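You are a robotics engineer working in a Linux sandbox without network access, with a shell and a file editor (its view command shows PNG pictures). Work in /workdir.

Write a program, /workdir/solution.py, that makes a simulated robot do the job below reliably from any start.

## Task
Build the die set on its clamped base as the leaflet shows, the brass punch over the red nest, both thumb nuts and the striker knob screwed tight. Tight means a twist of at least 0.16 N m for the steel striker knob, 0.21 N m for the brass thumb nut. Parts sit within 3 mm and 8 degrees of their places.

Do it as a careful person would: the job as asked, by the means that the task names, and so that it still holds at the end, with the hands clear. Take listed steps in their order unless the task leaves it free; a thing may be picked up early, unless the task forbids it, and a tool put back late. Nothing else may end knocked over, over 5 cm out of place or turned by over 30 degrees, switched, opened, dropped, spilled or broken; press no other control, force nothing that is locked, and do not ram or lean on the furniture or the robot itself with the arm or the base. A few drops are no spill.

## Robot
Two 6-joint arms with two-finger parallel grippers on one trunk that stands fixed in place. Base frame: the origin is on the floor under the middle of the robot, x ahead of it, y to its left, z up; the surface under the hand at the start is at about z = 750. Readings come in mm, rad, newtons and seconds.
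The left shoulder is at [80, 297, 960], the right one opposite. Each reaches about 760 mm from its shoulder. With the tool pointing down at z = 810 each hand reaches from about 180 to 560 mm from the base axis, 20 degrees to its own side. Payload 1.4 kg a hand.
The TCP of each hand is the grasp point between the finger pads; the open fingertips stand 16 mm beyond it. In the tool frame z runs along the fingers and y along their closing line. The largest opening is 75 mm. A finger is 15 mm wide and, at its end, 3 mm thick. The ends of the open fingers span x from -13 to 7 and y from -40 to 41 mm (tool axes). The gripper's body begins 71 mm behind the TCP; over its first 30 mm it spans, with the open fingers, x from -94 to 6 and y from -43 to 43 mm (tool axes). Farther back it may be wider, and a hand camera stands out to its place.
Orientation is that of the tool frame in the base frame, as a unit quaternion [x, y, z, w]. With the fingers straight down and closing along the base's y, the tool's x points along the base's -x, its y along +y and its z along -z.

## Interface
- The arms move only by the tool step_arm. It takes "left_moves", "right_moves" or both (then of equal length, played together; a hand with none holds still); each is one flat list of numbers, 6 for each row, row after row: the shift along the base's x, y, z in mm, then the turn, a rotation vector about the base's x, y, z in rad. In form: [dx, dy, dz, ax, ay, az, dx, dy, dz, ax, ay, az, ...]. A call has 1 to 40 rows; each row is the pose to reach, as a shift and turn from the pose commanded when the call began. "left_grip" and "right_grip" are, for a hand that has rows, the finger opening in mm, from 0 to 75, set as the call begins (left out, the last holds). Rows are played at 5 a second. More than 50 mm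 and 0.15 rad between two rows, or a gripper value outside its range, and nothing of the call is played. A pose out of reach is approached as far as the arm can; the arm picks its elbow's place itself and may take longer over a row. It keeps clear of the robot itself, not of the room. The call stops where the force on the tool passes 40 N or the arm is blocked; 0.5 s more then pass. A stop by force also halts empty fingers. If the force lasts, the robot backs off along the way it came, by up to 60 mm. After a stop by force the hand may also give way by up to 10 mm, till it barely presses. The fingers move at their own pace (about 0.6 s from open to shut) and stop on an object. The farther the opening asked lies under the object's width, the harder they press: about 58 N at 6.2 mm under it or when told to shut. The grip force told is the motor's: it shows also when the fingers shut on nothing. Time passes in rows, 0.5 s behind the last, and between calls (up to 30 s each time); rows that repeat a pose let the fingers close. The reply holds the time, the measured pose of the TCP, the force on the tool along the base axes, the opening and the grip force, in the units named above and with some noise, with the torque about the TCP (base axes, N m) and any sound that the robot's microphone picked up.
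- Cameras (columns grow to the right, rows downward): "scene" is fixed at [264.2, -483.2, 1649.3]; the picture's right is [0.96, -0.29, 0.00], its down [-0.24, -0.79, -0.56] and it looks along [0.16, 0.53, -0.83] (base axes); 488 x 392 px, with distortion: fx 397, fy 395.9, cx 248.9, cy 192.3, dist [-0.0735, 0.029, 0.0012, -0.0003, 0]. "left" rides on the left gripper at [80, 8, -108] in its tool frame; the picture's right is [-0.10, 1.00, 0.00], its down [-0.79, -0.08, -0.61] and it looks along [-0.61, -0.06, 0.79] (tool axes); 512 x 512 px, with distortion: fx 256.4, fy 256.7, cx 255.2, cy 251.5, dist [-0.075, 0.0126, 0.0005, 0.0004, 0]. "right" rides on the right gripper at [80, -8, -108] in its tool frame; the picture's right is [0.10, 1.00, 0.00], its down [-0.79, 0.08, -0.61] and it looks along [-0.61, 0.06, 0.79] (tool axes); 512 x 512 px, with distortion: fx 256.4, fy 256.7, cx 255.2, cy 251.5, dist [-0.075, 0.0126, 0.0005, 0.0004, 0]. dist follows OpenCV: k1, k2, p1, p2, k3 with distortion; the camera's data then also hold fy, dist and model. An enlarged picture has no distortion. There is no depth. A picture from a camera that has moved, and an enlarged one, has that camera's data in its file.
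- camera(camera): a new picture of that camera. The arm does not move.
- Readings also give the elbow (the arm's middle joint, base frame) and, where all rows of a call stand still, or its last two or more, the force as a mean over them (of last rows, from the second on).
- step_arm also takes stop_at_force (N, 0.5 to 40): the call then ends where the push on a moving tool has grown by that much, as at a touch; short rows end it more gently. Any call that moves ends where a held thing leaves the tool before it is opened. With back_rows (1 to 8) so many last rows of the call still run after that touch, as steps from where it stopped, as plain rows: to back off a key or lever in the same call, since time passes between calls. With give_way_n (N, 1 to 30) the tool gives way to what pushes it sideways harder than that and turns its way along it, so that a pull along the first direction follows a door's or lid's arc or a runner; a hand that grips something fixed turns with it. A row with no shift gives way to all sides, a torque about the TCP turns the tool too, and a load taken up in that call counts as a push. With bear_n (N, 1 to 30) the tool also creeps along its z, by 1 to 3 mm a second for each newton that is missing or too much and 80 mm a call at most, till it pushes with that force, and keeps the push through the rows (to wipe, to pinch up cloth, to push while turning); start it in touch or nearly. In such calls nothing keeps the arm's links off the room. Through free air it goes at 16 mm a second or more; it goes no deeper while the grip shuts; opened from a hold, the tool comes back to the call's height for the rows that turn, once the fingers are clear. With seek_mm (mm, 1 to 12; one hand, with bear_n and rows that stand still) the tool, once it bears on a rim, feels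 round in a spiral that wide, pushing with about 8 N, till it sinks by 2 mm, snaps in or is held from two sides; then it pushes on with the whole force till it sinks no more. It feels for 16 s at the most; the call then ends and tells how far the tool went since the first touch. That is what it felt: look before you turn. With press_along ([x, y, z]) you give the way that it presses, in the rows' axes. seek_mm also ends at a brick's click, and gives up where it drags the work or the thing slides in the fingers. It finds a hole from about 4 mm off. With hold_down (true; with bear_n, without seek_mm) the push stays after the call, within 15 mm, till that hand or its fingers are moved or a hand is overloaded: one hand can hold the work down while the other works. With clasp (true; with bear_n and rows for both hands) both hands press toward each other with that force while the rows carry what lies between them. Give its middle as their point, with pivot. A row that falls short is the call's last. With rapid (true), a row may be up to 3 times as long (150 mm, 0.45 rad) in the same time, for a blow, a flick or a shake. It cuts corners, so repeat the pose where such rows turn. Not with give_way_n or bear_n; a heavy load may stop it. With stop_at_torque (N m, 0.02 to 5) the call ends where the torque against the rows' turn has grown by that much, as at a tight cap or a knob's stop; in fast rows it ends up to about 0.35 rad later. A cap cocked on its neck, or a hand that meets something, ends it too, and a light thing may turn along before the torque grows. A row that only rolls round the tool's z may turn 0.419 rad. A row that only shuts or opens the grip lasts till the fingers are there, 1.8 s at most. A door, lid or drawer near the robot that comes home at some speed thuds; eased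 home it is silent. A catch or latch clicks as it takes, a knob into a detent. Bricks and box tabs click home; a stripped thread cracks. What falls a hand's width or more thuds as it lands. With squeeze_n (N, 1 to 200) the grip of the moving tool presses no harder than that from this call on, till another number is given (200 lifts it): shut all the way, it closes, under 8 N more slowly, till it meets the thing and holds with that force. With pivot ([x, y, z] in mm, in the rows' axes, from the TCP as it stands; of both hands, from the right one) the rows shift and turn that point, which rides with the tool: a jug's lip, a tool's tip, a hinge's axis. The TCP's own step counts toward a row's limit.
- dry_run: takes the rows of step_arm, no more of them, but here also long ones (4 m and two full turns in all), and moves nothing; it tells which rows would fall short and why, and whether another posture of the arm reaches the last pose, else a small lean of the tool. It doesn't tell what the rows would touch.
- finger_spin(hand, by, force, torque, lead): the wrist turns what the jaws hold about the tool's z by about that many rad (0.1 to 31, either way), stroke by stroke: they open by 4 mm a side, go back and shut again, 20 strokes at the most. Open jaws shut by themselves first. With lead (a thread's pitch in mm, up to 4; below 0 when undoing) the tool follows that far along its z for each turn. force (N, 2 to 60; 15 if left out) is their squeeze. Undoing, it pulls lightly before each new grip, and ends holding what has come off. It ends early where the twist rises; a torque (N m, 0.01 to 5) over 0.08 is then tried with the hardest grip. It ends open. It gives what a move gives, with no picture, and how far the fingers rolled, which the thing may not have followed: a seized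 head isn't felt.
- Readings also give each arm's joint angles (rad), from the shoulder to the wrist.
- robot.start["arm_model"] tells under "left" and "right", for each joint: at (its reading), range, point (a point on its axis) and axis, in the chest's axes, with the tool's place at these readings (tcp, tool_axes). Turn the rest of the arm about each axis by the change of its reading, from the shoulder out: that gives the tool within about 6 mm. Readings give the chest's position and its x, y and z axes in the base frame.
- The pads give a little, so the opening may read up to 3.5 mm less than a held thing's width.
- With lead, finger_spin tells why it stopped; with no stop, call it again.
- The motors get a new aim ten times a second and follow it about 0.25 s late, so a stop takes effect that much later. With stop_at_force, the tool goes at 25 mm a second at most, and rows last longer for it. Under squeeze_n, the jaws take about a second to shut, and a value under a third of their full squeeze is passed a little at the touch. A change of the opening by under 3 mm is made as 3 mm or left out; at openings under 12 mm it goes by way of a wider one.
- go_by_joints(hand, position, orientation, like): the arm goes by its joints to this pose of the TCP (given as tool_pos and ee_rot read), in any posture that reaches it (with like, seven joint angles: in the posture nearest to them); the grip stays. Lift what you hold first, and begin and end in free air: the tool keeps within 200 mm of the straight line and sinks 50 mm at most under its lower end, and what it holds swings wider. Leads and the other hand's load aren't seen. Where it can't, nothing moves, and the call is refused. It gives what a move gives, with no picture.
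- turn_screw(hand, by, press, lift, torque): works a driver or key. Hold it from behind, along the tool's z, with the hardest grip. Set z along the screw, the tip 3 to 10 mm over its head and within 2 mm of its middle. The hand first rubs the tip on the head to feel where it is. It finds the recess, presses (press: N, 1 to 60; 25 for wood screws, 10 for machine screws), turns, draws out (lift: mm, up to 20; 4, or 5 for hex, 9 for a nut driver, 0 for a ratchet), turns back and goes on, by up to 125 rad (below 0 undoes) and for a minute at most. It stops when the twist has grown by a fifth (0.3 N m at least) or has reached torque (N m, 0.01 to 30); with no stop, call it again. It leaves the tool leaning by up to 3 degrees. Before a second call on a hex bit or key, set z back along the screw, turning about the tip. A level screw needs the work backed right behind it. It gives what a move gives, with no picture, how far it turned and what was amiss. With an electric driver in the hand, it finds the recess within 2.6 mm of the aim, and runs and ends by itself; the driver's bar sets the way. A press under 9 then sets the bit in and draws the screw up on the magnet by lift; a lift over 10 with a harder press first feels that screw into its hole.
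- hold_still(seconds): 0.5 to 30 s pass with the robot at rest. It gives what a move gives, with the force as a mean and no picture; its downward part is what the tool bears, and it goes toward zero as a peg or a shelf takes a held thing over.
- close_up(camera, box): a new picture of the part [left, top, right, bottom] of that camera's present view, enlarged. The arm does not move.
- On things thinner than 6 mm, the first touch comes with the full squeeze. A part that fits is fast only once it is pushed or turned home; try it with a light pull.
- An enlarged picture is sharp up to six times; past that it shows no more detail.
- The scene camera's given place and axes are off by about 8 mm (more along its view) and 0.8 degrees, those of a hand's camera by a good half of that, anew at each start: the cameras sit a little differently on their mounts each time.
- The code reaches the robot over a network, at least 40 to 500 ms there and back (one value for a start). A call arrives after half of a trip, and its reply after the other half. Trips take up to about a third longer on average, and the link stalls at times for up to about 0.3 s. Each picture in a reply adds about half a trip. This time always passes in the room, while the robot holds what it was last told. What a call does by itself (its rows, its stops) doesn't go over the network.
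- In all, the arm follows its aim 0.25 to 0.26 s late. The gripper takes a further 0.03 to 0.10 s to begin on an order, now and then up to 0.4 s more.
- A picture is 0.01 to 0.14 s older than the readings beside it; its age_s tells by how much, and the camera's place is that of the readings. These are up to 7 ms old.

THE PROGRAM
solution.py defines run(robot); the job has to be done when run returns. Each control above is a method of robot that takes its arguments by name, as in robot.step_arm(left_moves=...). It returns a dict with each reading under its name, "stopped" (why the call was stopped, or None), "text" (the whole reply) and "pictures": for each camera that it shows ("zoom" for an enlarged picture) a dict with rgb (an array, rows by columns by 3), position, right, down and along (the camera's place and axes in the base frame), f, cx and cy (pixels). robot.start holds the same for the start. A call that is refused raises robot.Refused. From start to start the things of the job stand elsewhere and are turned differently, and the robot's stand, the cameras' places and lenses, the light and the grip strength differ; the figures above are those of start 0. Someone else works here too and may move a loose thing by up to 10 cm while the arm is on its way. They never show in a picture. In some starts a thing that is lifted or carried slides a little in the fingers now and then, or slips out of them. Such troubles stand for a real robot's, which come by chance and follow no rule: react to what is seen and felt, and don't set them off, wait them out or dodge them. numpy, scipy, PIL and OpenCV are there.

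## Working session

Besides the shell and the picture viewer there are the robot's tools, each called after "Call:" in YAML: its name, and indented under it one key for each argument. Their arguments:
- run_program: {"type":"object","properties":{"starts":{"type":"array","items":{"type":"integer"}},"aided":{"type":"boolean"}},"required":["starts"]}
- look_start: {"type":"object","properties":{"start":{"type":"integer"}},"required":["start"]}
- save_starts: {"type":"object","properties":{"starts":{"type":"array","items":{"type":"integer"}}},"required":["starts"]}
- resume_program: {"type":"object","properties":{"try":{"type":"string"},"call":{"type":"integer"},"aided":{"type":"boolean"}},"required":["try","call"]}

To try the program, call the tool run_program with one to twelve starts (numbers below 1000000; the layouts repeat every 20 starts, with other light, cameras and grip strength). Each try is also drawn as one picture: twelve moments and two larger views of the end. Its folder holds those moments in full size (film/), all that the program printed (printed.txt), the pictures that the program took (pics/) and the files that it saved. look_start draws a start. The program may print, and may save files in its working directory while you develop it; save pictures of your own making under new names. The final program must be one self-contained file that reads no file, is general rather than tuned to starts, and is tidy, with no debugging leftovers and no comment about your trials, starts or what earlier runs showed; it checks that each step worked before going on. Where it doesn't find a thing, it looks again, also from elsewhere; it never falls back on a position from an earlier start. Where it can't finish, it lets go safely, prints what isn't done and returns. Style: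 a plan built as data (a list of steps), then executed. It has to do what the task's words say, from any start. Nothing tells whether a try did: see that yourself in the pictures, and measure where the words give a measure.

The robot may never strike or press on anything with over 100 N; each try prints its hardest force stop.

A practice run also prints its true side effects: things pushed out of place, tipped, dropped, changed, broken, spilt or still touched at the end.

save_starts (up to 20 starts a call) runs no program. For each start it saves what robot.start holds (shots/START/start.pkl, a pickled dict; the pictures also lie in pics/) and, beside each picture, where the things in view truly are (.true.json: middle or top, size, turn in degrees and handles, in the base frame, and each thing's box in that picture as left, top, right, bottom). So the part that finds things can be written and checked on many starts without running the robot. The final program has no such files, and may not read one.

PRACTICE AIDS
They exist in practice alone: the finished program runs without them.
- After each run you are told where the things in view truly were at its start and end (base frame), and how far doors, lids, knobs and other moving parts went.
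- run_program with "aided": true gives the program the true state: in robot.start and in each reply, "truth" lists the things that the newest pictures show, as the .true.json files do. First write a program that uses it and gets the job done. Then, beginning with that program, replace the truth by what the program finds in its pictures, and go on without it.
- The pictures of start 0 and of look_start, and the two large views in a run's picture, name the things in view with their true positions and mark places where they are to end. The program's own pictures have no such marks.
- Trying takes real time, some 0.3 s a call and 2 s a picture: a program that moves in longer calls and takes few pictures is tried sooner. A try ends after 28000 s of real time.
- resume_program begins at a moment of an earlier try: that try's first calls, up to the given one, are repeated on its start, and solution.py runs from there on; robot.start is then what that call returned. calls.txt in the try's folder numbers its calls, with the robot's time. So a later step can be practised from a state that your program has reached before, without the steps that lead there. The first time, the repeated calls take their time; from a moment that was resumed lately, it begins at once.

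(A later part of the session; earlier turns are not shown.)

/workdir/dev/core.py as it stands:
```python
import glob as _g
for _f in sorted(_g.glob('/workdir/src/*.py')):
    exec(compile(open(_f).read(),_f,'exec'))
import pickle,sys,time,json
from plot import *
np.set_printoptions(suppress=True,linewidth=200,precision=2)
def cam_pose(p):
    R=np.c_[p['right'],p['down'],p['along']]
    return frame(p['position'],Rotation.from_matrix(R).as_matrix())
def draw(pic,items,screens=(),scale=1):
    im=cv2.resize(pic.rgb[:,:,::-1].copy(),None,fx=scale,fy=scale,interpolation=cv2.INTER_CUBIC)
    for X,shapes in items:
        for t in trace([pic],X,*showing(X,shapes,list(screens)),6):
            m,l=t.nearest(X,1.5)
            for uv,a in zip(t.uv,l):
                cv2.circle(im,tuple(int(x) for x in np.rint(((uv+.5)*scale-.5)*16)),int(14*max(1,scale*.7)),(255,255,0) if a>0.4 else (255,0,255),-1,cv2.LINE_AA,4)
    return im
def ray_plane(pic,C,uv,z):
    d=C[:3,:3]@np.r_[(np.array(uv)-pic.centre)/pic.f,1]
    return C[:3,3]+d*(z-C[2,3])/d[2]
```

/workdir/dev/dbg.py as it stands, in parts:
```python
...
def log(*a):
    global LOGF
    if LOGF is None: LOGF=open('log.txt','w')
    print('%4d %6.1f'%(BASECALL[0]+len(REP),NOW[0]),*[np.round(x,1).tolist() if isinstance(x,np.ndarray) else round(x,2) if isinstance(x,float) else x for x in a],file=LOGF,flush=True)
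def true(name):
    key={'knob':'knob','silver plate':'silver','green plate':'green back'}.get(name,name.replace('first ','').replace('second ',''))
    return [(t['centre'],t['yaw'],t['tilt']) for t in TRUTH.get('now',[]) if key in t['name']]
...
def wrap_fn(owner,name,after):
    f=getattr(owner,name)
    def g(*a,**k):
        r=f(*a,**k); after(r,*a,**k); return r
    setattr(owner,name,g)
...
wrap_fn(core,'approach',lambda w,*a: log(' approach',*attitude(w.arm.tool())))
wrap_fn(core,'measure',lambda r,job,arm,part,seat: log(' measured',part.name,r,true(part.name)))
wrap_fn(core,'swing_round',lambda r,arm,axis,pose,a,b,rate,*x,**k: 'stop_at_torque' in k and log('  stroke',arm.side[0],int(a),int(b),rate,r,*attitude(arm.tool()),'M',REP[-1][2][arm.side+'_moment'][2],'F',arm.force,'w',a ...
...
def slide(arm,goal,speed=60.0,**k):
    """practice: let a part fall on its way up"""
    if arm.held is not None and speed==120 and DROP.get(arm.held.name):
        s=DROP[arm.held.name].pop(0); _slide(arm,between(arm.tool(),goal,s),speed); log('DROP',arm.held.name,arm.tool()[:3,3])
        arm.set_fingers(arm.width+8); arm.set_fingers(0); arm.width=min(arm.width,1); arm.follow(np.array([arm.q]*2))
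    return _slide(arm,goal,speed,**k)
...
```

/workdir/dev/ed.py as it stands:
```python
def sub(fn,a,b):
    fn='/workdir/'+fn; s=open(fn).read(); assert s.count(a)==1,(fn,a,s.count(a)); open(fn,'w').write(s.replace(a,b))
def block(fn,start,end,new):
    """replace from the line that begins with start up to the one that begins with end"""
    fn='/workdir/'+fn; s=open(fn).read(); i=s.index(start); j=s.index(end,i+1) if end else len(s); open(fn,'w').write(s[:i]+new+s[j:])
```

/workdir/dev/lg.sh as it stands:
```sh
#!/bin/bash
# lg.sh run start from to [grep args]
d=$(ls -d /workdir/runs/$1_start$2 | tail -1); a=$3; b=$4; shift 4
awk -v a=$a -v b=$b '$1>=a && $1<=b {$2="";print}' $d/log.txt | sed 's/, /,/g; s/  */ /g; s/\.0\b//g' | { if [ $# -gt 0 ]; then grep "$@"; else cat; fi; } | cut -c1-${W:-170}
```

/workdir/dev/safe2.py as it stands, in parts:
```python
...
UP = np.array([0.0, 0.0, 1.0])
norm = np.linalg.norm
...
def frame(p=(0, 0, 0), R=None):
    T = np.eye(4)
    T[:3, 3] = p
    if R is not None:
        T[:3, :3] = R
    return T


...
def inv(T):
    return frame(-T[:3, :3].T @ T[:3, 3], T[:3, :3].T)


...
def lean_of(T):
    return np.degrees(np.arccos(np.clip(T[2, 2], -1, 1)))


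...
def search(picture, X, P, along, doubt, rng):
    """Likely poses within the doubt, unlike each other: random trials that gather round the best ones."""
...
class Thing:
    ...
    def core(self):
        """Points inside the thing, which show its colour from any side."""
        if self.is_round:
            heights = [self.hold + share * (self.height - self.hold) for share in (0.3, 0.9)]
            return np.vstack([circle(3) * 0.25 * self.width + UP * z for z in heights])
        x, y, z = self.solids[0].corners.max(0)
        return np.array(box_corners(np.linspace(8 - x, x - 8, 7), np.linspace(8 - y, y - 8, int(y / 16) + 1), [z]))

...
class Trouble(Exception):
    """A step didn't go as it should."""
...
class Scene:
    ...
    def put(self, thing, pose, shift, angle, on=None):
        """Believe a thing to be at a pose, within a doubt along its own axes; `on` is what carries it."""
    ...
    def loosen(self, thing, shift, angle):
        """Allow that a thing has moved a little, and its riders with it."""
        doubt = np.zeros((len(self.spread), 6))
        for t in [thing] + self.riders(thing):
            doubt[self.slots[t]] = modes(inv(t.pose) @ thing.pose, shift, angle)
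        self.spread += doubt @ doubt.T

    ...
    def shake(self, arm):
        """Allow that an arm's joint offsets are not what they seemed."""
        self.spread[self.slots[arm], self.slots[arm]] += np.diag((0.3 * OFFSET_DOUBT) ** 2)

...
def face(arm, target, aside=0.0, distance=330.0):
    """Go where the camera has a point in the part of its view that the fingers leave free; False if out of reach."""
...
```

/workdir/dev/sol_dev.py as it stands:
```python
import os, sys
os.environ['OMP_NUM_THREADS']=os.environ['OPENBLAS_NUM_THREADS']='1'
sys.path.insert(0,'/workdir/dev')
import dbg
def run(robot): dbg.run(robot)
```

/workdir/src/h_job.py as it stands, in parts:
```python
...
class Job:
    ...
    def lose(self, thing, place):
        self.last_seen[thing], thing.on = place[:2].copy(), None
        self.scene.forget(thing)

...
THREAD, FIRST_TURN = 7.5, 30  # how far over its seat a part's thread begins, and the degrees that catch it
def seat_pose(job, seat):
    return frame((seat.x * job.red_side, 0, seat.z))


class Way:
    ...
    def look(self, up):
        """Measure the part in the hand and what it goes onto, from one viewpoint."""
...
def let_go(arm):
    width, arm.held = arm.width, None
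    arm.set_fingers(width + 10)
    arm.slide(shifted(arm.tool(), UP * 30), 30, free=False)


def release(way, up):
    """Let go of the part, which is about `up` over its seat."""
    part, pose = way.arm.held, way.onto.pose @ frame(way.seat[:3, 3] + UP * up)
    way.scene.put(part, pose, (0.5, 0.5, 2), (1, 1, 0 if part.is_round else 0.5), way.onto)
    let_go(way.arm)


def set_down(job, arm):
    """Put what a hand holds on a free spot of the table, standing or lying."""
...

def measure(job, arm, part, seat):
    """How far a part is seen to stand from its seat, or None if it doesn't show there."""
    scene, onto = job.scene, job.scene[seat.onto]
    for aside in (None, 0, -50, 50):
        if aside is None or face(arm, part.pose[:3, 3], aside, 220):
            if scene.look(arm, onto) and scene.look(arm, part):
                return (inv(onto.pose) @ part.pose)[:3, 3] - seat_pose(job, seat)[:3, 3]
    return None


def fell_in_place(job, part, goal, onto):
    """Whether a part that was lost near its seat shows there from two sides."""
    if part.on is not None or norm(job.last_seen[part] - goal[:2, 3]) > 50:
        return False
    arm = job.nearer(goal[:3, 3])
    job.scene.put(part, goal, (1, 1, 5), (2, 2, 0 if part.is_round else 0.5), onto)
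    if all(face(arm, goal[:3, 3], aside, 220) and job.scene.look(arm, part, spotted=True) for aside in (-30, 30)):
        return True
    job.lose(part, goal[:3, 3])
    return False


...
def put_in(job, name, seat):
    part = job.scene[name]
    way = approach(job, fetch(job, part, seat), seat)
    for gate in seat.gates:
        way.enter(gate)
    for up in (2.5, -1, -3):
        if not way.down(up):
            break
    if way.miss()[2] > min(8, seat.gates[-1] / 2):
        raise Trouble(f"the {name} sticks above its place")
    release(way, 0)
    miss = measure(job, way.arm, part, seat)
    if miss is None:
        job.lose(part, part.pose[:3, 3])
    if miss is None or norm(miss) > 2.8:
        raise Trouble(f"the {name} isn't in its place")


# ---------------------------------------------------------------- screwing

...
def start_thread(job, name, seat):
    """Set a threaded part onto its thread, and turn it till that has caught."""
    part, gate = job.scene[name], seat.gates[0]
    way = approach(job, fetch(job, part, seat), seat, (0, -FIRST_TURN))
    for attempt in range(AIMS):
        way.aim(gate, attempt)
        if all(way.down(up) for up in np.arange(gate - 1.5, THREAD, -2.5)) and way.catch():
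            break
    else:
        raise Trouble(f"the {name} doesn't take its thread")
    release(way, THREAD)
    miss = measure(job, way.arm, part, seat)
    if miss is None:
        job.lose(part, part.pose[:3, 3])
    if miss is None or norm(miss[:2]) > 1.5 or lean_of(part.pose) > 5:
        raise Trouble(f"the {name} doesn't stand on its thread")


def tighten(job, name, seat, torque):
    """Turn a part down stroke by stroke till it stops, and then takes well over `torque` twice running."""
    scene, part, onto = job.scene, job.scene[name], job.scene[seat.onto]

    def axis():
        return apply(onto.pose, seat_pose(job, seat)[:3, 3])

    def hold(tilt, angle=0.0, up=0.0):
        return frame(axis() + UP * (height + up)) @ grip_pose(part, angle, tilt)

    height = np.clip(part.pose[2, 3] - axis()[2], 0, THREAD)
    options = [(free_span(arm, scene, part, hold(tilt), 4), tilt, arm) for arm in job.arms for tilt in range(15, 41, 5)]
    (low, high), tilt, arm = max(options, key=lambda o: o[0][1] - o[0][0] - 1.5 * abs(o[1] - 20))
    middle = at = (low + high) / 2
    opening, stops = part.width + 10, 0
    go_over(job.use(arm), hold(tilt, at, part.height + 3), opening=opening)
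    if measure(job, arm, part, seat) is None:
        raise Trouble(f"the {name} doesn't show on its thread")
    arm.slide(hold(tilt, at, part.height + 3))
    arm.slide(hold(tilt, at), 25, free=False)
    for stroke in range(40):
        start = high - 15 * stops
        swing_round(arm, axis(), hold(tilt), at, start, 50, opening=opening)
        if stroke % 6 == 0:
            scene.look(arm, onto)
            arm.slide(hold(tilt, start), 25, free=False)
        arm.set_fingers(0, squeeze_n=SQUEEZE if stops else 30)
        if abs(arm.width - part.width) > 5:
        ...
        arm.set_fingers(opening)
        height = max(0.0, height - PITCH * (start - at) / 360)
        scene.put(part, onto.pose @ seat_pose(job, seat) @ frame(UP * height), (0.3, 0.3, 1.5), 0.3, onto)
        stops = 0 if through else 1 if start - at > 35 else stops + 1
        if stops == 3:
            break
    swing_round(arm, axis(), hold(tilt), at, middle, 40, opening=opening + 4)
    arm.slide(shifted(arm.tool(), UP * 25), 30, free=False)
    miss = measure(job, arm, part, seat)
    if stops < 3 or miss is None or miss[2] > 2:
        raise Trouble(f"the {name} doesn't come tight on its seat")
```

View /workdir/tmp/m.png

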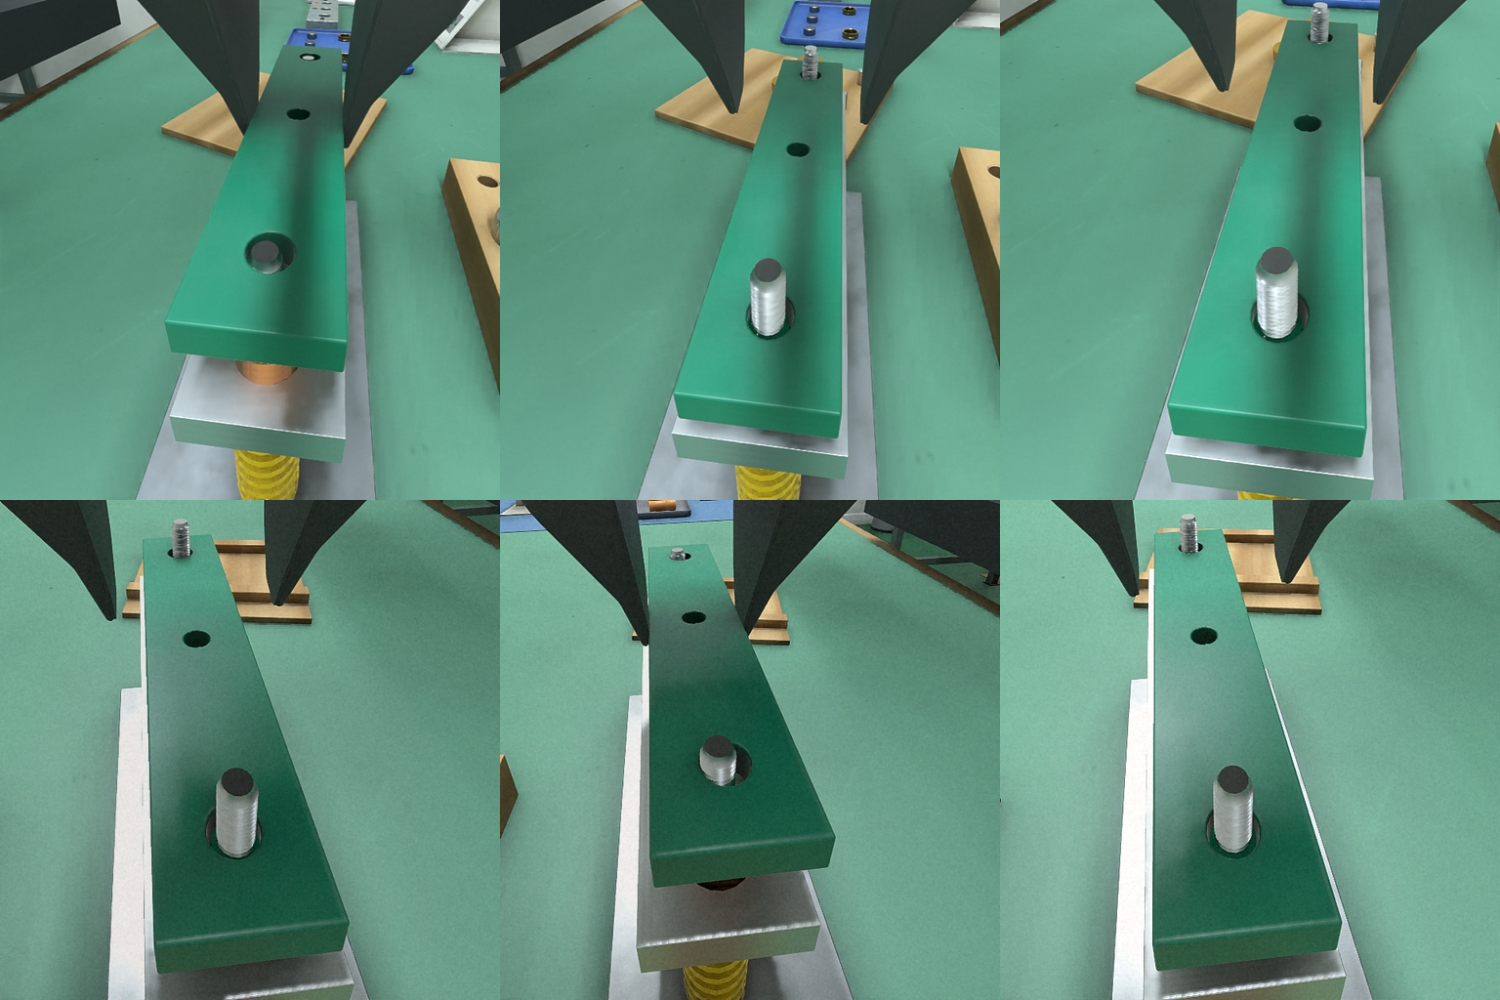

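```bash
cd /workdir && W=120 dev/lg.sh 033 201 0 125 | head -60; W=140 dev/lg.sh 033 201 618 690 -E "aim|catch|down|PRINT" | head -50
```

```text
0 STEP 0 find the base and the parts cpu 0
5 fit#0 l fingers share 0.92 n 127 moved [8.2,1.3,-0.1] [-0,-0,0.1] r [0]
7 fit#1 l base share 0.13 n 56 moved [-15,16.4,-9] [-5,1.8,-3.3] r [2]
8 fit#2 l base share 0.14 n 59 moved [39.8,-27.3,27] [-0.1,3.8,-7.9] r [3]
9 fit#3 l base share 0.15 n 51 moved [-34.4,4.7,-12.4] [-3.9,2.3,4.3] r [4]
10 fit#4 l peg board share 0.81 n 847 moved [0.8,-2.5,-0.1] [0.8,-0.5,-3.6] r [5]
11 fit#5 l punch block share 0.23 n 23 moved [6.3,-15.3,-0.3] [-0,0.1,-4.4] r [6]
12 fit#6 l punch block share 0.8 n 57 moved [1.3,-3.7,-1.3] [0.1,0.1,6.3] r [7]
15 fit#7 l base share 0.75 n 367 moved [1.5,-1.6,2.6] [-0,-0.5,-1.2] r [9]
20 fit#8 r fingers share 0.96 n 133 moved [-1.6,4.1,-0.4] [-0,-0.1,-0] r [11]
22 fit#9 r plate rest share 0.87 n 575 moved [2.4,1.4,0.2] [0.5,-0.9,-5.6] r [13]
22 STEP 1 take the measure of the arms cpu 4
24 fit#10 r base share 0.72 n 357 moved [-9.1,2.6,3.1] [0.3,0.9,2.4] r [14]
26 fit#11 r base share 0.72 n 355 moved [0.1,0.2,0.4] [-0.2,0.3,-0.1] r [15]
28 fit#12 r base share 0.78 n 376 moved [0.1,-1.4,-2] [-0.1,0,0.1] r [16]
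31 fit#13 l base share 0.79 n 384 moved [0.5,-0.3,-1] [0,0,-0.2] r [17]
33 fit#14 l base share 0.77 n 382 moved [-0.5,1.6,2.6] [0.3,-0.2,0.2] r [18]
35 fit#15 l base share 0.78 n 358 moved [0.2,0.2,-0.8] [0.1,0,0.1] r [19]
35 STEP 2 red nest in the pocket by the red dot cpu 6
35 grip red nest left head -72 tilt 49 bank 0 in part 50
37 TRUTH bronze bush [431,225,774] -104 0
38 fit#16 l peg board share 0.55 n 382 moved [-1.1,-2.2,-2.6] [-0.5,-0,0.1] r [20]
39 fit#17 l red nest share 0.84 n 93 moved [-0,-0.6,-0.2] [-0.4,0.7,0] r [21]
41 fit#18 l red nest share 0.86 n 93 moved [1,-0.3,-0.1] [-0.1,-0,-0.1] r [22]
45 fit#19 l held red nest share 0.94 n 78 moved [0.5,0.5,-0.5] [0.2,-0.2,0] r [23]
45 picked 31 off [-1.3,0.2,-0.4] [-0.3,-0.3,-0.1]
51 fit#20 l held red nest share 0.87 n 72 moved [0.4,0.2,-0.1] [-0,-0,-0] r [24,25]
51 fit#21 l base share 0.71 n 237 moved [-0.1,1.5,2.4] [0.4,-0.2,0.3] r [24,25]
51 look miss [0.8,-0.3,19.8] lean 0.36 w 31
51 approach head 29 tilt 49 bank 0
54 fit#22 l held red nest share 0.9 n 75 moved [0.5,0.2,-0.1] [-0.1,-0,-0] r [26,27]
54 fit#23 l base share 0.67 n 216 moved [0.5,-0.1,-0.1] [0.2,0.1,0.1] r [26,27]
54 look miss [0.3,-0.3,14.4] lean 0.28 w 31
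58 aim 8 0 aside [-0,0] trim [-0.8,-0.2,0.1] miss [0.7,-0.6,9.8]
59 down 6.5 True miss [-0.8,0.6,6.9] F [0.3,-2.3,2.3]
60 down 4 True miss [-0.7,0.5,6.1] F [-3.7,1.5,5.8]
61 down 0 False miss [-0.8,0.5,5] F [-7.3,2.9,10.1]
64 fit#24 l held red nest share 0.9 n 75 moved [0.4,0.2,-0.1] [0,-0,-0] r [28,29]
64 fit#25 l base share 0.68 n 217 moved [0.4,0.4,1.2] [0.1,-0.2,0.1] r [28,29]
64 look miss [-1.6,-0.2,14.2] lean 0.3 w 31
68 aim 8 1 aside [0,-0] trim [-0.6,0.4,0.5] miss [0.3,0.1,9.7]
69 down 6.5 True miss [-0.5,0.2,6.3] F [-0.2,-1.9,3.5]
70 down 4 True miss [-1.1,0.8,6] F [-6.5,2.3,5.7]
71 down 0 False miss [-1.4,0.7,4.7] F [-8,-1,11.1]
74 fit#26 l held red nest share 0.89 n 74 moved [0.5,0.2,-0.1] [0,0,-0] r [30,31]
74 fit#27 l base share 0.71 n 226 moved [0.7,0.3,1.1] [-0.1,-0.2,0.1] r [30,31]
74 look miss [-1.1,0.9,13.5] lean 0.1 w 31
78 aim 8 2 aside [0.1,0.1] trim [-0.5,-0.4,-0.3] miss [-1.1,0.6,9.7]
79 down 6.5 True miss [1.2,-0.8,6.1] F [-4.1,3.4,3.9]
80 down 4 True miss [-0.8,0.5,5.6] F [-4.1,3.5,6.6]
81 down 0 False miss [-1.2,0.2,4.7] F [-4.3,0.6,9.2]
84 fit#28 l held red nest share 0.89 n 74 moved [0.5,0.2,-0.1] [-0,-0.1,-0] r [32,33]
84 fit#29 l base share 0.71 n 226 moved [0.4,0.2,0.8] [0,-0.1,0] r [32,33]
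84 look miss [-0.3,0.8,13] lean 0.31 w 31
88 aim 8 3 aside [-0.3,0.2] trim [-1.1,-0.8,-0.3] miss [1.4,1.3,9.8]
89 down 6.5 True miss [-0.4,0.3,6.9] F [1.1,-2.9,-0.1]
90 down 4 True miss [-1.1,0.4,5.2] F [-2.3,1.3,4.9]
91 down 0 False miss [-1,-0,4.1] F [-4.9,1.6,8.9]
94 fit#30 l held red nest share 0.9 n 75 moved [0.6,0.3,-0.1] [0,0,-0] r [34,35]
94 fit#31 l base share 0.71 n 224 moved [0.3,0.3,0.7] [0,-0.1,0] r [34,35]
639 aim 16 0 aside [0,0] trim [0.1,-0.4,-0.6] miss [0.6,-0.1,17.9]
640 down 14.5 True miss [2,2.4,16.2] F [-4.2,4,1.1]
641 down 12 False miss [2.3,3.1,15.5] F [-7.8,7.5,1.6]
648 aim 16 1 aside [-0,-0] trim [-1.4,-1.1,0.8] miss [1.1,1.8,18.4]
649 down 14.5 False miss [0.2,2.2,18] F [7.1,-7.5,2.3]
656 aim 16 2 aside [0.1,0] trim [0.1,-0.2,-0.2] miss [0.2,0.5,18.4]
657 down 14.5 True miss [-0.3,0.9,16.5] F [3.1,-3.6,8.2]
658 down 12 False miss [1,0.3,15.9] F [-6,6.3,2.5]
665 aim 16 3 aside [-0.1,0.4] trim [-0,0.7,-0] miss [-0.7,0.8,17.4]
666 down 14.5 True miss [-0.4,1,16.6] F [-6.8,7.2,1.2]
667 down 12 False miss [0.5,0.9,15.7] F [-6.7,6.1,6]
673 aim 16 4 aside [-0.1,-0.9] trim [0.9,0.8,1.1] miss [0.1,-0.7,17.1]
674 down 14.5 True miss [-0.9,-0.5,15.2] F [2,-2.7,5.6]
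675 down 12 True miss [-0.7,-0.8,14.2] F [-5.1,3,4.6]
676 down 9.5 True miss [0.3,-2.7,9.3] F [-3.6,2.9,0.9]
681 catch True miss [-0.4,-1.6,9.9] readings z [900.3,899.4,900.6,904.1,902.2] [([484,-54,883],-114,0),([484,74,876],-58,0)]
```

```bash
cd /workdir && W=120 dev/lg.sh 033 201 94 152 -E "aim|down|PRINT"; cat > dev/t47.py <<'E'
import re,glob,collections,numpy as np
D=collections.defaultdict(list)
for f in sorted(glob.glob('/workdir/runs/02[2-8]*/log.txt')+glob.glob('/workdir/runs/03[3-9]*/log.txt')):
    step=None; last=None; att=''
    for l in open(f):
        m=re.search(r'STEP (\d+)',l)
        if m: step=int(m[1])
        m=re.search(r'approach head (-?\d+) tilt (\d+)',l)
        if m: att=m[2]
        m=re.search(r' aim (\d+) (\d+)',l)
        if m:
            if int(m[2])==0: D[step,int(m[1])].append([0,att])
            elif D[step,int(m[1])]: D[step,int(m[1])][-1][0]=int(m[2])
for k in sorted(D): v=D[k]; print(k,len(v),'mean %.2f'%np.mean([x[0] for x in v]),[(a,int(t)) for a,t in v if a>1])
E
python3 dev/t47.py
```

```text
97 aim 8 4 aside [0.5,-0.7] trim [0,-0.6,0.5] miss [0.3,-1.1,8.8]
98 down 6.5 True miss [0.4,-1.7,6.3] F [-4.5,4.9,2.3]
99 down 4 True miss [0.2,-0.7,5.4] F [-2.2,2.9,3.7]
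100 down 0 False miss [-0.7,-0.7,3.8] F [-3.6,-0.9,7.3]
106 aim 8 5 aside [-0.3,1] trim [0.3,-0,0.9] miss [0,1.1,9]
107 down 6.5 True miss [0.2,2,7.3] F [2.5,-4.3,1.2]
108 down 4 True miss [0.2,2,6.8] F [1.3,0,2]
109 down 0 False miss [-0.2,2.7,5.6] F [-4,3.6,6.3]
114 aim 8 6 aside [-0.3,-0.6] trim [0,-0.1,-0] miss [-0.4,-0.4,11]
115 down 6.5 True miss [-0.7,-0.1,5.5] F [-3.8,2.8,2.2]
116 down 4 True miss [0.1,-0.6,4.6] F [-5.9,6.2,5.5]
117 down 0 False miss [-1.1,-0.5,3.7] F [-4.6,-0.3,8.8]
122 aim 8 7 aside [1,-0.4] trim [0.4,0.3,0.6] miss [1,-0.2,10.1]
123 down 6.5 True miss [0.7,-0.8,6.6] F [-2,2.1,2.9]
124 down 4 True miss [-0.9,0.1,5.3] F [-6.6,5.9,3.5]
125 down 0 False miss [-0.6,-0.4,4.2] F [-3,0.5,7.7]
131 aim 8 8 aside [-1.2,1.6] trim [-0.3,-0.4,0.2] miss [-1.3,2,10]
132 down 6.5 True miss [-1.4,1,6.9] F [0.6,0.6,1.6]
133 down 4 True miss [-2.3,3.4,6.5] F [-0.1,-0.7,5]
134 down 0 False miss [-2.1,3.3,5.6] F [-1.3,0.2,8.2]
141 aim 8 9 aside [0.8,-2.1] trim [0.7,-0.4,1.1] miss [-0.7,-1.9,8.1]
142 down 6.5 True miss [-0.5,-3,6.8] F [2.8,-3,-0.1]
143 down 4 True miss [-0.1,-3.4,6.3] F [0.3,-0.9,1.6]
144 down 0 True miss [1.5,-2.7,2.1] F [0.1,0.5,2]
145 down 2.5 True miss [0.7,-1.8,3.4] F [0.6,-2.8,-2.6]
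146 down -1 True miss [1.6,-2.9,0.4] F [-3.2,5.8,2.2]
147 down -3 True miss [0.5,-1.9,-1.1] F [0.1,-2.2,3.2]
(2, 8) 39 mean 0.56 [(7, 40), (2, 49), (9, 49)]
(3, 8) 33 mean 0.12 []
(4, 98) 30 mean 0.07 []
(4, 116) 30 mean 0.07 []
(5, 98) 30 mean 0.00 []
(5, 116) 30 mean 0.07 []
(6, 38) 30 mean 0.03 []
(6, 56) 30 mean 0.03 []
(7, 38) 28 mean 0.11 []
(7, 56) 28 mean 0.07 []
(8, 22) 28 mean 0.04 []
(8, 48) 28 mean 0.04 []
(9, 28) 22 mean 0.14 [(3, 30)]
(10, 28) 20 mean 0.20 [(2, 19)]
(11, 8) 21 mean 0.19 [(2, 25)]
(11, 26) 21 mean 0.10 []
(12, 16) 20 mean 0.30 [(2, 19), (2, 20)]
(14, 16) 23 mean 2.74 [(2, 24), (11, 26), (11, 23), (11, 21), (11, 24), (4, 25), (2, 24), (2, 29), (4, 28), (4, 29)]
(16, 8) 18 mean 0.94 [(11, 38), (6, 41)]
```

```bash
cd /workdir && for f in runs/02[2-8]*/log.txt runs/033*/log.txt; do awk -v f=$f '/STEP/{s=$4} / aim /{n=$5; if(n>=m[s])m[s]=n; c[s]++} / approach /{t[s]=$5" "$7} END{for(k in m) if(m[k]>=2) print f,"step",k,"max",m[k],"aims",c[k],"head/tilt",t[k]}' $f; done; grep -c . /dev/null; grep -E "PRINT" runs/022*/log.txt | grep -v built | cut -c1-150
```

```text
runs/022_start62/log.txt step 10 max 2 aims 3 head/tilt -69 19
runs/022_start65/log.txt step 16 max 11 aims 19 head/tilt -2 41
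runs/022_start67/log.txt step 14 max 2 aims 3 head/tilt -30 24
runs/022_start69/log.txt step 11 max 2 aims 4 head/tilt 89 25
runs/022_start70/log.txt step 12 max 2 aims 3 head/tilt -59 19
runs/022_start70/log.txt step 14 max 11 aims 48 head/tilt -28 24
runs/022_start71/log.txt step 9 max 3 aims 4 head/tilt -10 30
runs/022_start73/log.txt step 12 max 2 aims 3 head/tilt -58 20
runs/022_start73/log.txt step 14 max 4 aims 5 head/tilt -38 25
runs/022_start74/log.txt step 14 max 2 aims 3 head/tilt -29 24
runs/024_start0/log.txt step 2 max 7 aims 8 head/tilt 108 40
runs/026_start26/log.txt step 2 max 2 aims 3 head/tilt 28 49
runs/027_start26/log.txt step 14 max 2 aims 3 head/tilt -10 29
runs/027_start30/log.txt step 14 max 4 aims 5 head/tilt -39 28
runs/033_start201/log.txt step 2 max 9 aims 10 head/tilt 29 49
runs/033_start201/log.txt step 14 max 4 aims 5 head/tilt -10 29
0
runs/022_start62/log.txt:  75  169.7 PRINT blue nest in the pocket by the blue dot: the blue nest isn't where it was
runs/022_start62/log.txt: 326  691.5 PRINT brass punch over the red nest: a pose is out of reach
runs/022_start64/log.txt:  59  108.0 PRINT red nest in the pocket by the red dot: the red nest sticks above its place
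runs/022_start64/log.txt:  74  128.1 PRINT red nest in the pocket by the red dot: the red nest sticks above its place
runs/022_start64/log.txt:  97  156.5 PRINT red nest in the pocket by the red dot: the red nest sticks above its place
runs/022_start64/log.txt: 113  177.9 PRINT red nest in the pocket by the red dot: the red nest sticks above its place
runs/022_start64/log.txt: 391  625.1 PRINT brass punch over the red nest: the left arm was stopped (stopped in row 2 (left hand): the force on the too
runs/022_start64/log.txt: 395  631.9 PRINT brass punch over the red nest: the left arm was stopped (stopped in row 5 (left hand): the force on the too
runs/022_start64/log.txt: 398  637.9 PRINT brass punch over the red nest: the left arm was stopped (stopped in row 6 (left hand): the force on the too
runs/022_start64/log.txt: 400  641.1 PRINT brass punch over the red nest: the left arm was stopped (stopped in row 2 (left hand): the force on the too
runs/022_start64/log.txt: 402  645.5 PRINT brass punch over the red nest: the left arm was stopped (stopped in row 6 (left hand): the force on the too
runs/022_start65/log.txt: 767 1769.6 PRINT striker knob in the green plate: the knob doesn't take its thread
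runs/022_start66/log.txt: 300  568.5 PRINT brass punch over the red nest: the right arm was stopped (stopped in row 24 (right hand): the force on the 
runs/022_start67/log.txt:  87  178.8 PRINT blue nest in the pocket by the blue dot: the blue nest sticks above its place
runs/022_start67/log.txt: 193  360.2 PRINT first bush on its spring: the first bush isn't where it was
runs/022_start68/log.txt:  77  169.2 PRINT blue nest in the pocket by the blue dot: the left arm was stopped (stopped in row 24 (left hand): the force
runs/022_start68/log.txt:  78  170.9 PRINT blue nest in the pocket by the blue dot: the left arm was stopped (stopped in row 5 (left hand): the force 
runs/022_start68/log.txt:  79  172.5 PRINT blue nest in the pocket by the blue dot: the left arm was stopped (stopped in row 4 (left hand): the force 
runs/022_start68/log.txt:  80  174.2 PRINT blue nest in the pocket by the blue dot: the left arm was stopped (stopped in row 3 (left hand): the force 
runs/022_start68/log.txt: 330  633.5 PRINT brass punch over the red nest: the fingers met something on the way to the brass punch
runs/022_start68/log.txt: 342  651.2 PRINT brass punch over the red nest: the fingers met something on the way to the brass punch
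runs/022_start68/log.txt: 388  735.6 PRINT black punch over the blue nest: the left arm was stopped (stopped in row 12 (left hand): the force on the t
runs/022_start68/log.txt: 685 1601.7 PRINT striker knob in the green plate: the left arm was stopped (stopped in row 7 (left hand): the force on the t
runs/022_start69/log.txt:  58  103.2 PRINT red nest in the pocket by the red dot: the red nest sticks above its place
runs/022_start70/log.txt: 569 1108.5 PRINT second thumb nut on its post: the second nut slipped out of the fingers
runs/022_start70/log.txt: 754 1386.8 PRINT second thumb nut on its post: the second nut doesn't take its thread
runs/022_start70/log.txt: 905 1612.6 PRINT second thumb nut on its post: the second nut doesn't take its thread
runs/022_start70/log.txt:1058 1840.0 PRINT second thumb nut on its post: the second nut doesn't take its thread
runs/022_start70/log.txt:1216 2074.1 PRINT second thumb nut on its post: the second nut doesn't take its thread
runs/022_start70/log.txt:1218 2083.2 PRINT Not done: second thumb nut on its post; second thumb nut tight; striker knob in the green plate; striker kn
runs/022_start73/log.txt:  74  134.0 PRINT blue nest in the pocket by the blue dot: the blue nest isn't where it was
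runs/022_start73/log.txt: 707 1635.9 PRINT striker knob in the green plate: the left arm was stopped (stopped in row 3 (left hand): the force on the t
runs/022_start73/log.txt: 721 1662.2 PRINT striker knob in the green plate: the left arm was stopped (stopped in row 14 (left hand): the force on the 
runs/022_start73/log.txt: 724 1666.6 PRINT striker knob in the green plate: the left arm was stopped (stopped in row 2 (left hand): the force on the t
runs/022_start73/log.txt: 755 1731.7 PRINT striker knob tight: the fingers didn't close on the knob
```

```bash
cd /workdir && python3 - <<'E'
import sys; sys.path.insert(0,'dev')
from ed import *
block('src/h_job.py','def measure(','def fell_in_place','''def stands_right(job, arm, part, seat, up=0.0):
    """Whether a part is seen upright and `up` over its seat; in doubt it is looked at from further sides.
    None if it doesn't show there at all."""
    scene, onto, verdict = job.scene, job.scene[seat.onto], None
    for aside in (None, 0, -50, 50):
        if aside is not None and not face(arm, part.pose[:3, 3], aside, 220):
            continue
        if scene.look(arm, onto) and scene.look(arm, part):
            miss = (inv(onto.pose) @ part.pose)[:3, 3] - seat_pose(job, seat)[:3, 3] - UP * up
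            if verdict := bool(norm(miss[:2]) < 2 and abs(miss[2]) < 3 and lean_of(part.pose) < 5):
                break
            scene.loosen(part, (1, 1, 2), (1, 1, 0))
        scene.shake(arm)
    return verdict


''')
sub('src/h_job.py','''def release(way, up):
    """Let go of the part, which is about `up` over its seat."""
    part, pose = way.arm.held, way.onto.pose @ frame(way.seat[:3, 3] + UP * up)
    way.scene.put(part, pose, (0.5, 0.5, 2), (1, 1, 0 if part.is_round else 0.5), way.onto)
    let_go(way.arm)


''','')
sub('src/h_job.py','''def fell_in_place(''','''def release(job, way, seat, up):
    """Let go of the part, and see that it stands `up` over its seat."""
    part, pose = way.arm.held, way.onto.pose @ frame(way.seat[:3, 3] + UP * up)
    job.scene.put(part, pose, (0.5, 0.5, 2), (1, 1, 0 if part.is_round else 0.5), way.onto)
    let_go(way.arm)
    verdict = stands_right(job, way.arm, part, seat, up)
    if verdict is None:
        job.lose(part, part.pose[:3, 3])
    if not verdict:
        raise Trouble(f"the {part.name} isn't in its place")


def fell_in_place(''')
block('src/h_job.py','    release(way, 0)\n','# ---------------------------------------------------------------- screwing','''    release(job, way, seat, 0)


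''')
block('src/h_job.py','    release(way, THREAD)\n','def tighten(','''    release(job, way, seat, THREAD)


''')
sub('src/h_job.py','''    if measure(job, arm, part, seat) is None:
        raise Trouble(f"the {name} doesn't show on its thread")
    arm.slide(hold(tilt, at, part.height + 3))
''','''    if stands_right(job, arm, part, seat, height) is None:
        raise Trouble(f"the {name} doesn't show on its thread")
    arm.slide(hold(tilt, at, part.height + 3), opening=opening)
''')
sub('src/h_job.py','''    miss = measure(job, arm, part, seat)
    if stops < 3 or miss is None or miss[2] > 2:
''','''    if not stands_right(job, arm, part, seat) or stops < 3:
''')
sub('dev/dbg.py',"wrap_fn(core,'measure',lambda r,job,arm,part,seat: log(' measured',part.name,r,true(part.name)))",
"wrap_fn(core,'stands_right',lambda r,job,arm,part,seat,up=0: log(' measured',part.name,(inv(job.scene[seat.onto].pose)@part.pose)[:3,3]-core.seat_pose(job,seat)[:3,3]-UP*up,r,'lean',float(lean_of(part.pose)),true(part.name)))")
E
sed -n '/^def let_go/,$p' src/h_job.py; grep -n "measure\|release" dev/mock.py
```

```text
def let_go(arm):
    width, arm.held = arm.width, None
    arm.set_fingers(width + 10)
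    arm.slide(shifted(arm.tool(), UP * 30), 30, free=False)


def set_down(job, arm):
    """Put what a hand holds on a free spot of the table, standing or lying."""
    scene, part, base = job.scene, arm.held, job.scene["base"]
    tilt = min(range(-30, 46), key=lambda t: abs(wrap(lean_of(tool_axes(0, t) @ arm.grip[:3, :3]), 90)))
    low = np.vstack([hand_corners(arm.width + 10), apply(arm.grip, part.corners)]) @ tool_axes(0, tilt)[2]
    poses = np.array([frame((x, 0, TABLE - low.min()) + y * arm.outward, tool_axes(heading, tilt))
                      for x in range(340, 581, 40) for y in range(0, 321, 40) for heading in range(-90, 91, 45)])
    points = scene.points()
    free = [norm((points - apply(T @ arm.grip, part.middle))[:, :2], axis=1).min() - part.radius for T in poses]
    pose = poses[np.argmax(ease(arm, scene, poses, 45, arm.width + 10, []) + 0.5 * np.minimum(free, 30))]
    way = Way(scene, job.use(arm), base, inv(base.pose) @ pose @ arm.grip)
    go_over(arm, way.goal(20))
    all(way.down(up) for up in (8, 4, 1, -2, -5))
    job.lose(part, pose[:3, 3])
    let_go(arm)


def stands_right(job, arm, part, seat, up=0.0):
    """Whether a part is seen upright and `up` over its seat; in doubt it is looked at from further sides.
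    None if it doesn't show there at all."""
    scene, onto, verdict = job.scene, job.scene[seat.onto], None
    for aside in (None, 0, -50, 50):
        if aside is not None and not face(arm, part.pose[:3, 3], aside, 220):
            continue
        if scene.look(arm, onto) and scene.look(arm, part):
            miss = (inv(onto.pose) @ part.pose)[:3, 3] - seat_pose(job, seat)[:3, 3] - UP * up
            if verdict := bool(norm(miss[:2]) < 2 and abs(miss[2]) < 3 and lean_of(part.pose) < 5):
                break
            scene.loosen(part, (1, 1, 2), (1, 1, 0))
        scene.shake(arm)
    return verdict


def release(job, way, seat, up):
    """Let go of the part, and see that it stands `up` over its seat."""
    part, pose = way.arm.held, way.onto.pose @ frame(way.seat[:3, 3] + UP * up)
    job.scene.put(part, pose, (0.5, 0.5, 2), (1, 1, 0 if part.is_round else 0.5), way.onto)
    let_go(way.arm)
    verdict = stands_right(job, way.arm, part, seat, up)
    if verdict is None:
        job.lose(part, part.pose[:3, 3])
    if not verdict:
        raise Trouble(f"the {part.name} isn't in its place")


def fell_in_place(job, part, goal, onto):
    """Whether a part that was lost near its seat shows there from two sides."""
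    if part.on is not None or norm(job.last_seen[part] - goal[:2, 3]) > 50:
        return False
    arm = job.nearer(goal[:3, 3])
    job.scene.put(part, goal, (1, 1, 5), (2, 2, 0 if part.is_round else 0.5), onto)
    if all(face(arm, goal[:3, 3], aside, 220) and job.scene.look(arm, part, spotted=True) for aside in (-30, 30)):
        return True
    job.lose(part, goal[:3, 3])
    return False


def fetch(job, part, seat):
    """The arm that holds a part, after finding and picking it if need be."""
    arm, onto = job.holding(part), job.scene[seat.onto]
    if arm is None:
        if part.pose is None and not fell_in_place(job, part, onto.pose @ seat_pose(job, seat), onto):
            find(job, [part.on or part])
        plan = plan_grip(job, part, onto.pose @ seat_pose(job, seat), seat.gates[0])
        arm, grip = plan or plan_any_grip(job, part)
        pick(job, arm, part, grip, part.width + 14 if plan else span_of(part, grip) + 9)
        if not plan:
            set_down(job, arm)
            raise Trouble(f"the {part.name} had to be moved into the open")
    return arm


def put_in(job, name, seat):
    part = job.scene[name]
    way = approach(job, fetch(job, part, seat), seat)
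    for gate in seat.gates:
        way.enter(gate)
    for up in (2.5, -1, -3):
        if not way.down(up):
            break
    if way.miss()[2] > min(8, seat.gates[-1] / 2):
        raise Trouble(f"the {name} sticks above its place")
    release(job, way, seat, 0)


# ---------------------------------------------------------------- screwing

PITCH, LONGEST_STROKE = 1.25, 170


def free_span(arm, scene, part, pose, lift):
    """The widest range of turns about the part's axis, in degrees, that leaves a tool pose reachable and clear."""
    angles = np.arange(-270, 271, 10)
    poses = np.array([about(part.pose[:3, 3], UP * np.radians(a)) @ pose for a in angles])
    postures = arm.postures(poses)
    good = np.minimum(arm.chain.room(postures), arm.room([shifted(T, UP * lift) for T in poses])) > 0.09
    good[1:] &= np.nan_to_num(np.abs(np.diff(postures, axis=0)).max(1)) < 0.5
    good[good] = clearance(poses[good], part.width + 10, scene.points([part])) > 3
    runs = [list(run) for ok, run in itertools.groupby(range(len(angles)), good.__getitem__) if ok]
    run = max(runs, key=len, default=[len(angles) // 2])
    middle, half = angles[run].mean(), min(np.ptp(angles[run]), LONGEST_STROKE) / 2
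    return middle - half, middle + half


def swing_round(arm, axis, pose, start, end, rate, sink=0.0, **options):
    """Turn a tool pose about an upright axis at `rate` degrees a second, sinking by some mm a turn."""
    angles = np.linspace(start, end, max(2, int(np.ceil(abs(end - start) * 5 / rate))) + 1)[1:]
    poses = [shifted(about(axis, UP * np.radians(a)) @ pose, UP * sink * (a - start) / 360) for a in angles]
    return arm.follow(arm.postures(poses), free=False, **options)


def start_thread(job, name, seat):
    """Set a threaded part onto its thread, and turn it till that has caught."""
    part, gate = job.scene[name], seat.gates[0]
    way = approach(job, fetch(job, part, seat), seat, (0, -FIRST_TURN))
    for attempt in range(AIMS):
        way.aim(gate, attempt)
        if all(way.down(up) for up in np.arange(gate - 1.5, THREAD, -2.5)) and way.catch():
            break
    else:
        raise Trouble(f"the {name} doesn't take its thread")
    release(job, way, seat, THREAD)


def tighten(job, name, seat, torque):
    """Turn a part down stroke by stroke till it stops, and then takes well over `torque` twice running."""
    scene, part, onto = job.scene, job.scene[name], job.scene[seat.onto]

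    def axis():
        return apply(onto.pose, seat_pose(job, seat)[:3, 3])

    def hold(tilt, angle=0.0, up=0.0):
        return frame(axis() + UP * (height + up)) @ grip_pose(part, angle, tilt)

    height = np.clip(part.pose[2, 3] - axis()[2], 0, THREAD)
    options = [(free_span(arm, scene, part, hold(tilt), 4), tilt, arm) for arm in job.arms for tilt in range(15, 41, 5)]
    (low, high), tilt, arm = max(options, key=lambda o: o[0][1] - o[0][0] - 1.5 * abs(o[1] - 20))
    middle = at = (low + high) / 2
    opening, stops = part.width + 10, 0
    go_over(job.use(arm), hold(tilt, at, part.height + 3), opening=opening)
    if stands_right(job, arm, part, seat, height) is None:
        raise Trouble(f"the {name} doesn't show on its thread")
    arm.slide(hold(tilt, at, part.height + 3), opening=opening)
    arm.slide(hold(tilt, at), 25, free=False)
    for stroke in range(40):
        start = high - 15 * stops
        swing_round(arm, axis(), hold(tilt), at, start, 50, opening=opening)
        if stroke % 6 == 0:
            scene.look(arm, onto)
            arm.slide(hold(tilt, start), 25, free=False)
        arm.set_fingers(0, squeeze_n=SQUEEZE if stops else 30)
        if abs(arm.width - part.width) > 5:
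            raise Trouble(f"the fingers didn't close on the {name}")
        rate, limit = (10, 1.7 * torque) if stops else (30 if height < 1.5 else 45, torque)
        through = swing_round(arm, axis(), hold(tilt), start, low, rate, PITCH, stop_at_torque=limit)
        at = start + np.degrees(turn_of(arm.tool()[:3, :3] @ hold(tilt, start)[:3, :3].T)[2])
        arm.set_fingers(opening)
        height = max(0.0, height - PITCH * (start - at) / 360)
        scene.put(part, onto.pose @ seat_pose(job, seat) @ frame(UP * height), (0.3, 0.3, 1.5), 0.3, onto)
        stops = 0 if through else 1 if start - at > 35 else stops + 1
        if stops == 3:
            break
    swing_round(arm, axis(), hold(tilt), at, middle, 40, opening=opening + 4)
    arm.slide(shifted(arm.tool(), UP * 25), 30, free=False)
    if not stands_right(job, arm, part, seat) or stops < 3:
        raise Trouble(f"the {name} doesn't come tight on its seat")
45:_m=core.measure; core.measure=lambda *a: _m(*a)*0
```

```bash
cd /workdir && sed -i 's/^_m=core.measure; core.measure=lambda \*a: _m(\*a)\*0/_m=core.stands_right; core.stands_right=lambda *a: _m(*a) is not None/' dev/mock.py && cd dev && python3 mock.py 3 15 && cd .. && cp dev/sol_dev.py solution.py
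```

```text
3 918 392 ['The die set is built.\n'] ('49 39 20 34 19 29 29 44 39 29 19 29 49', {})
15 919 393 ['The die set is built.\n'] ('49 39 29 45 24 39 19 34 39 19 24 45 35', {})
```

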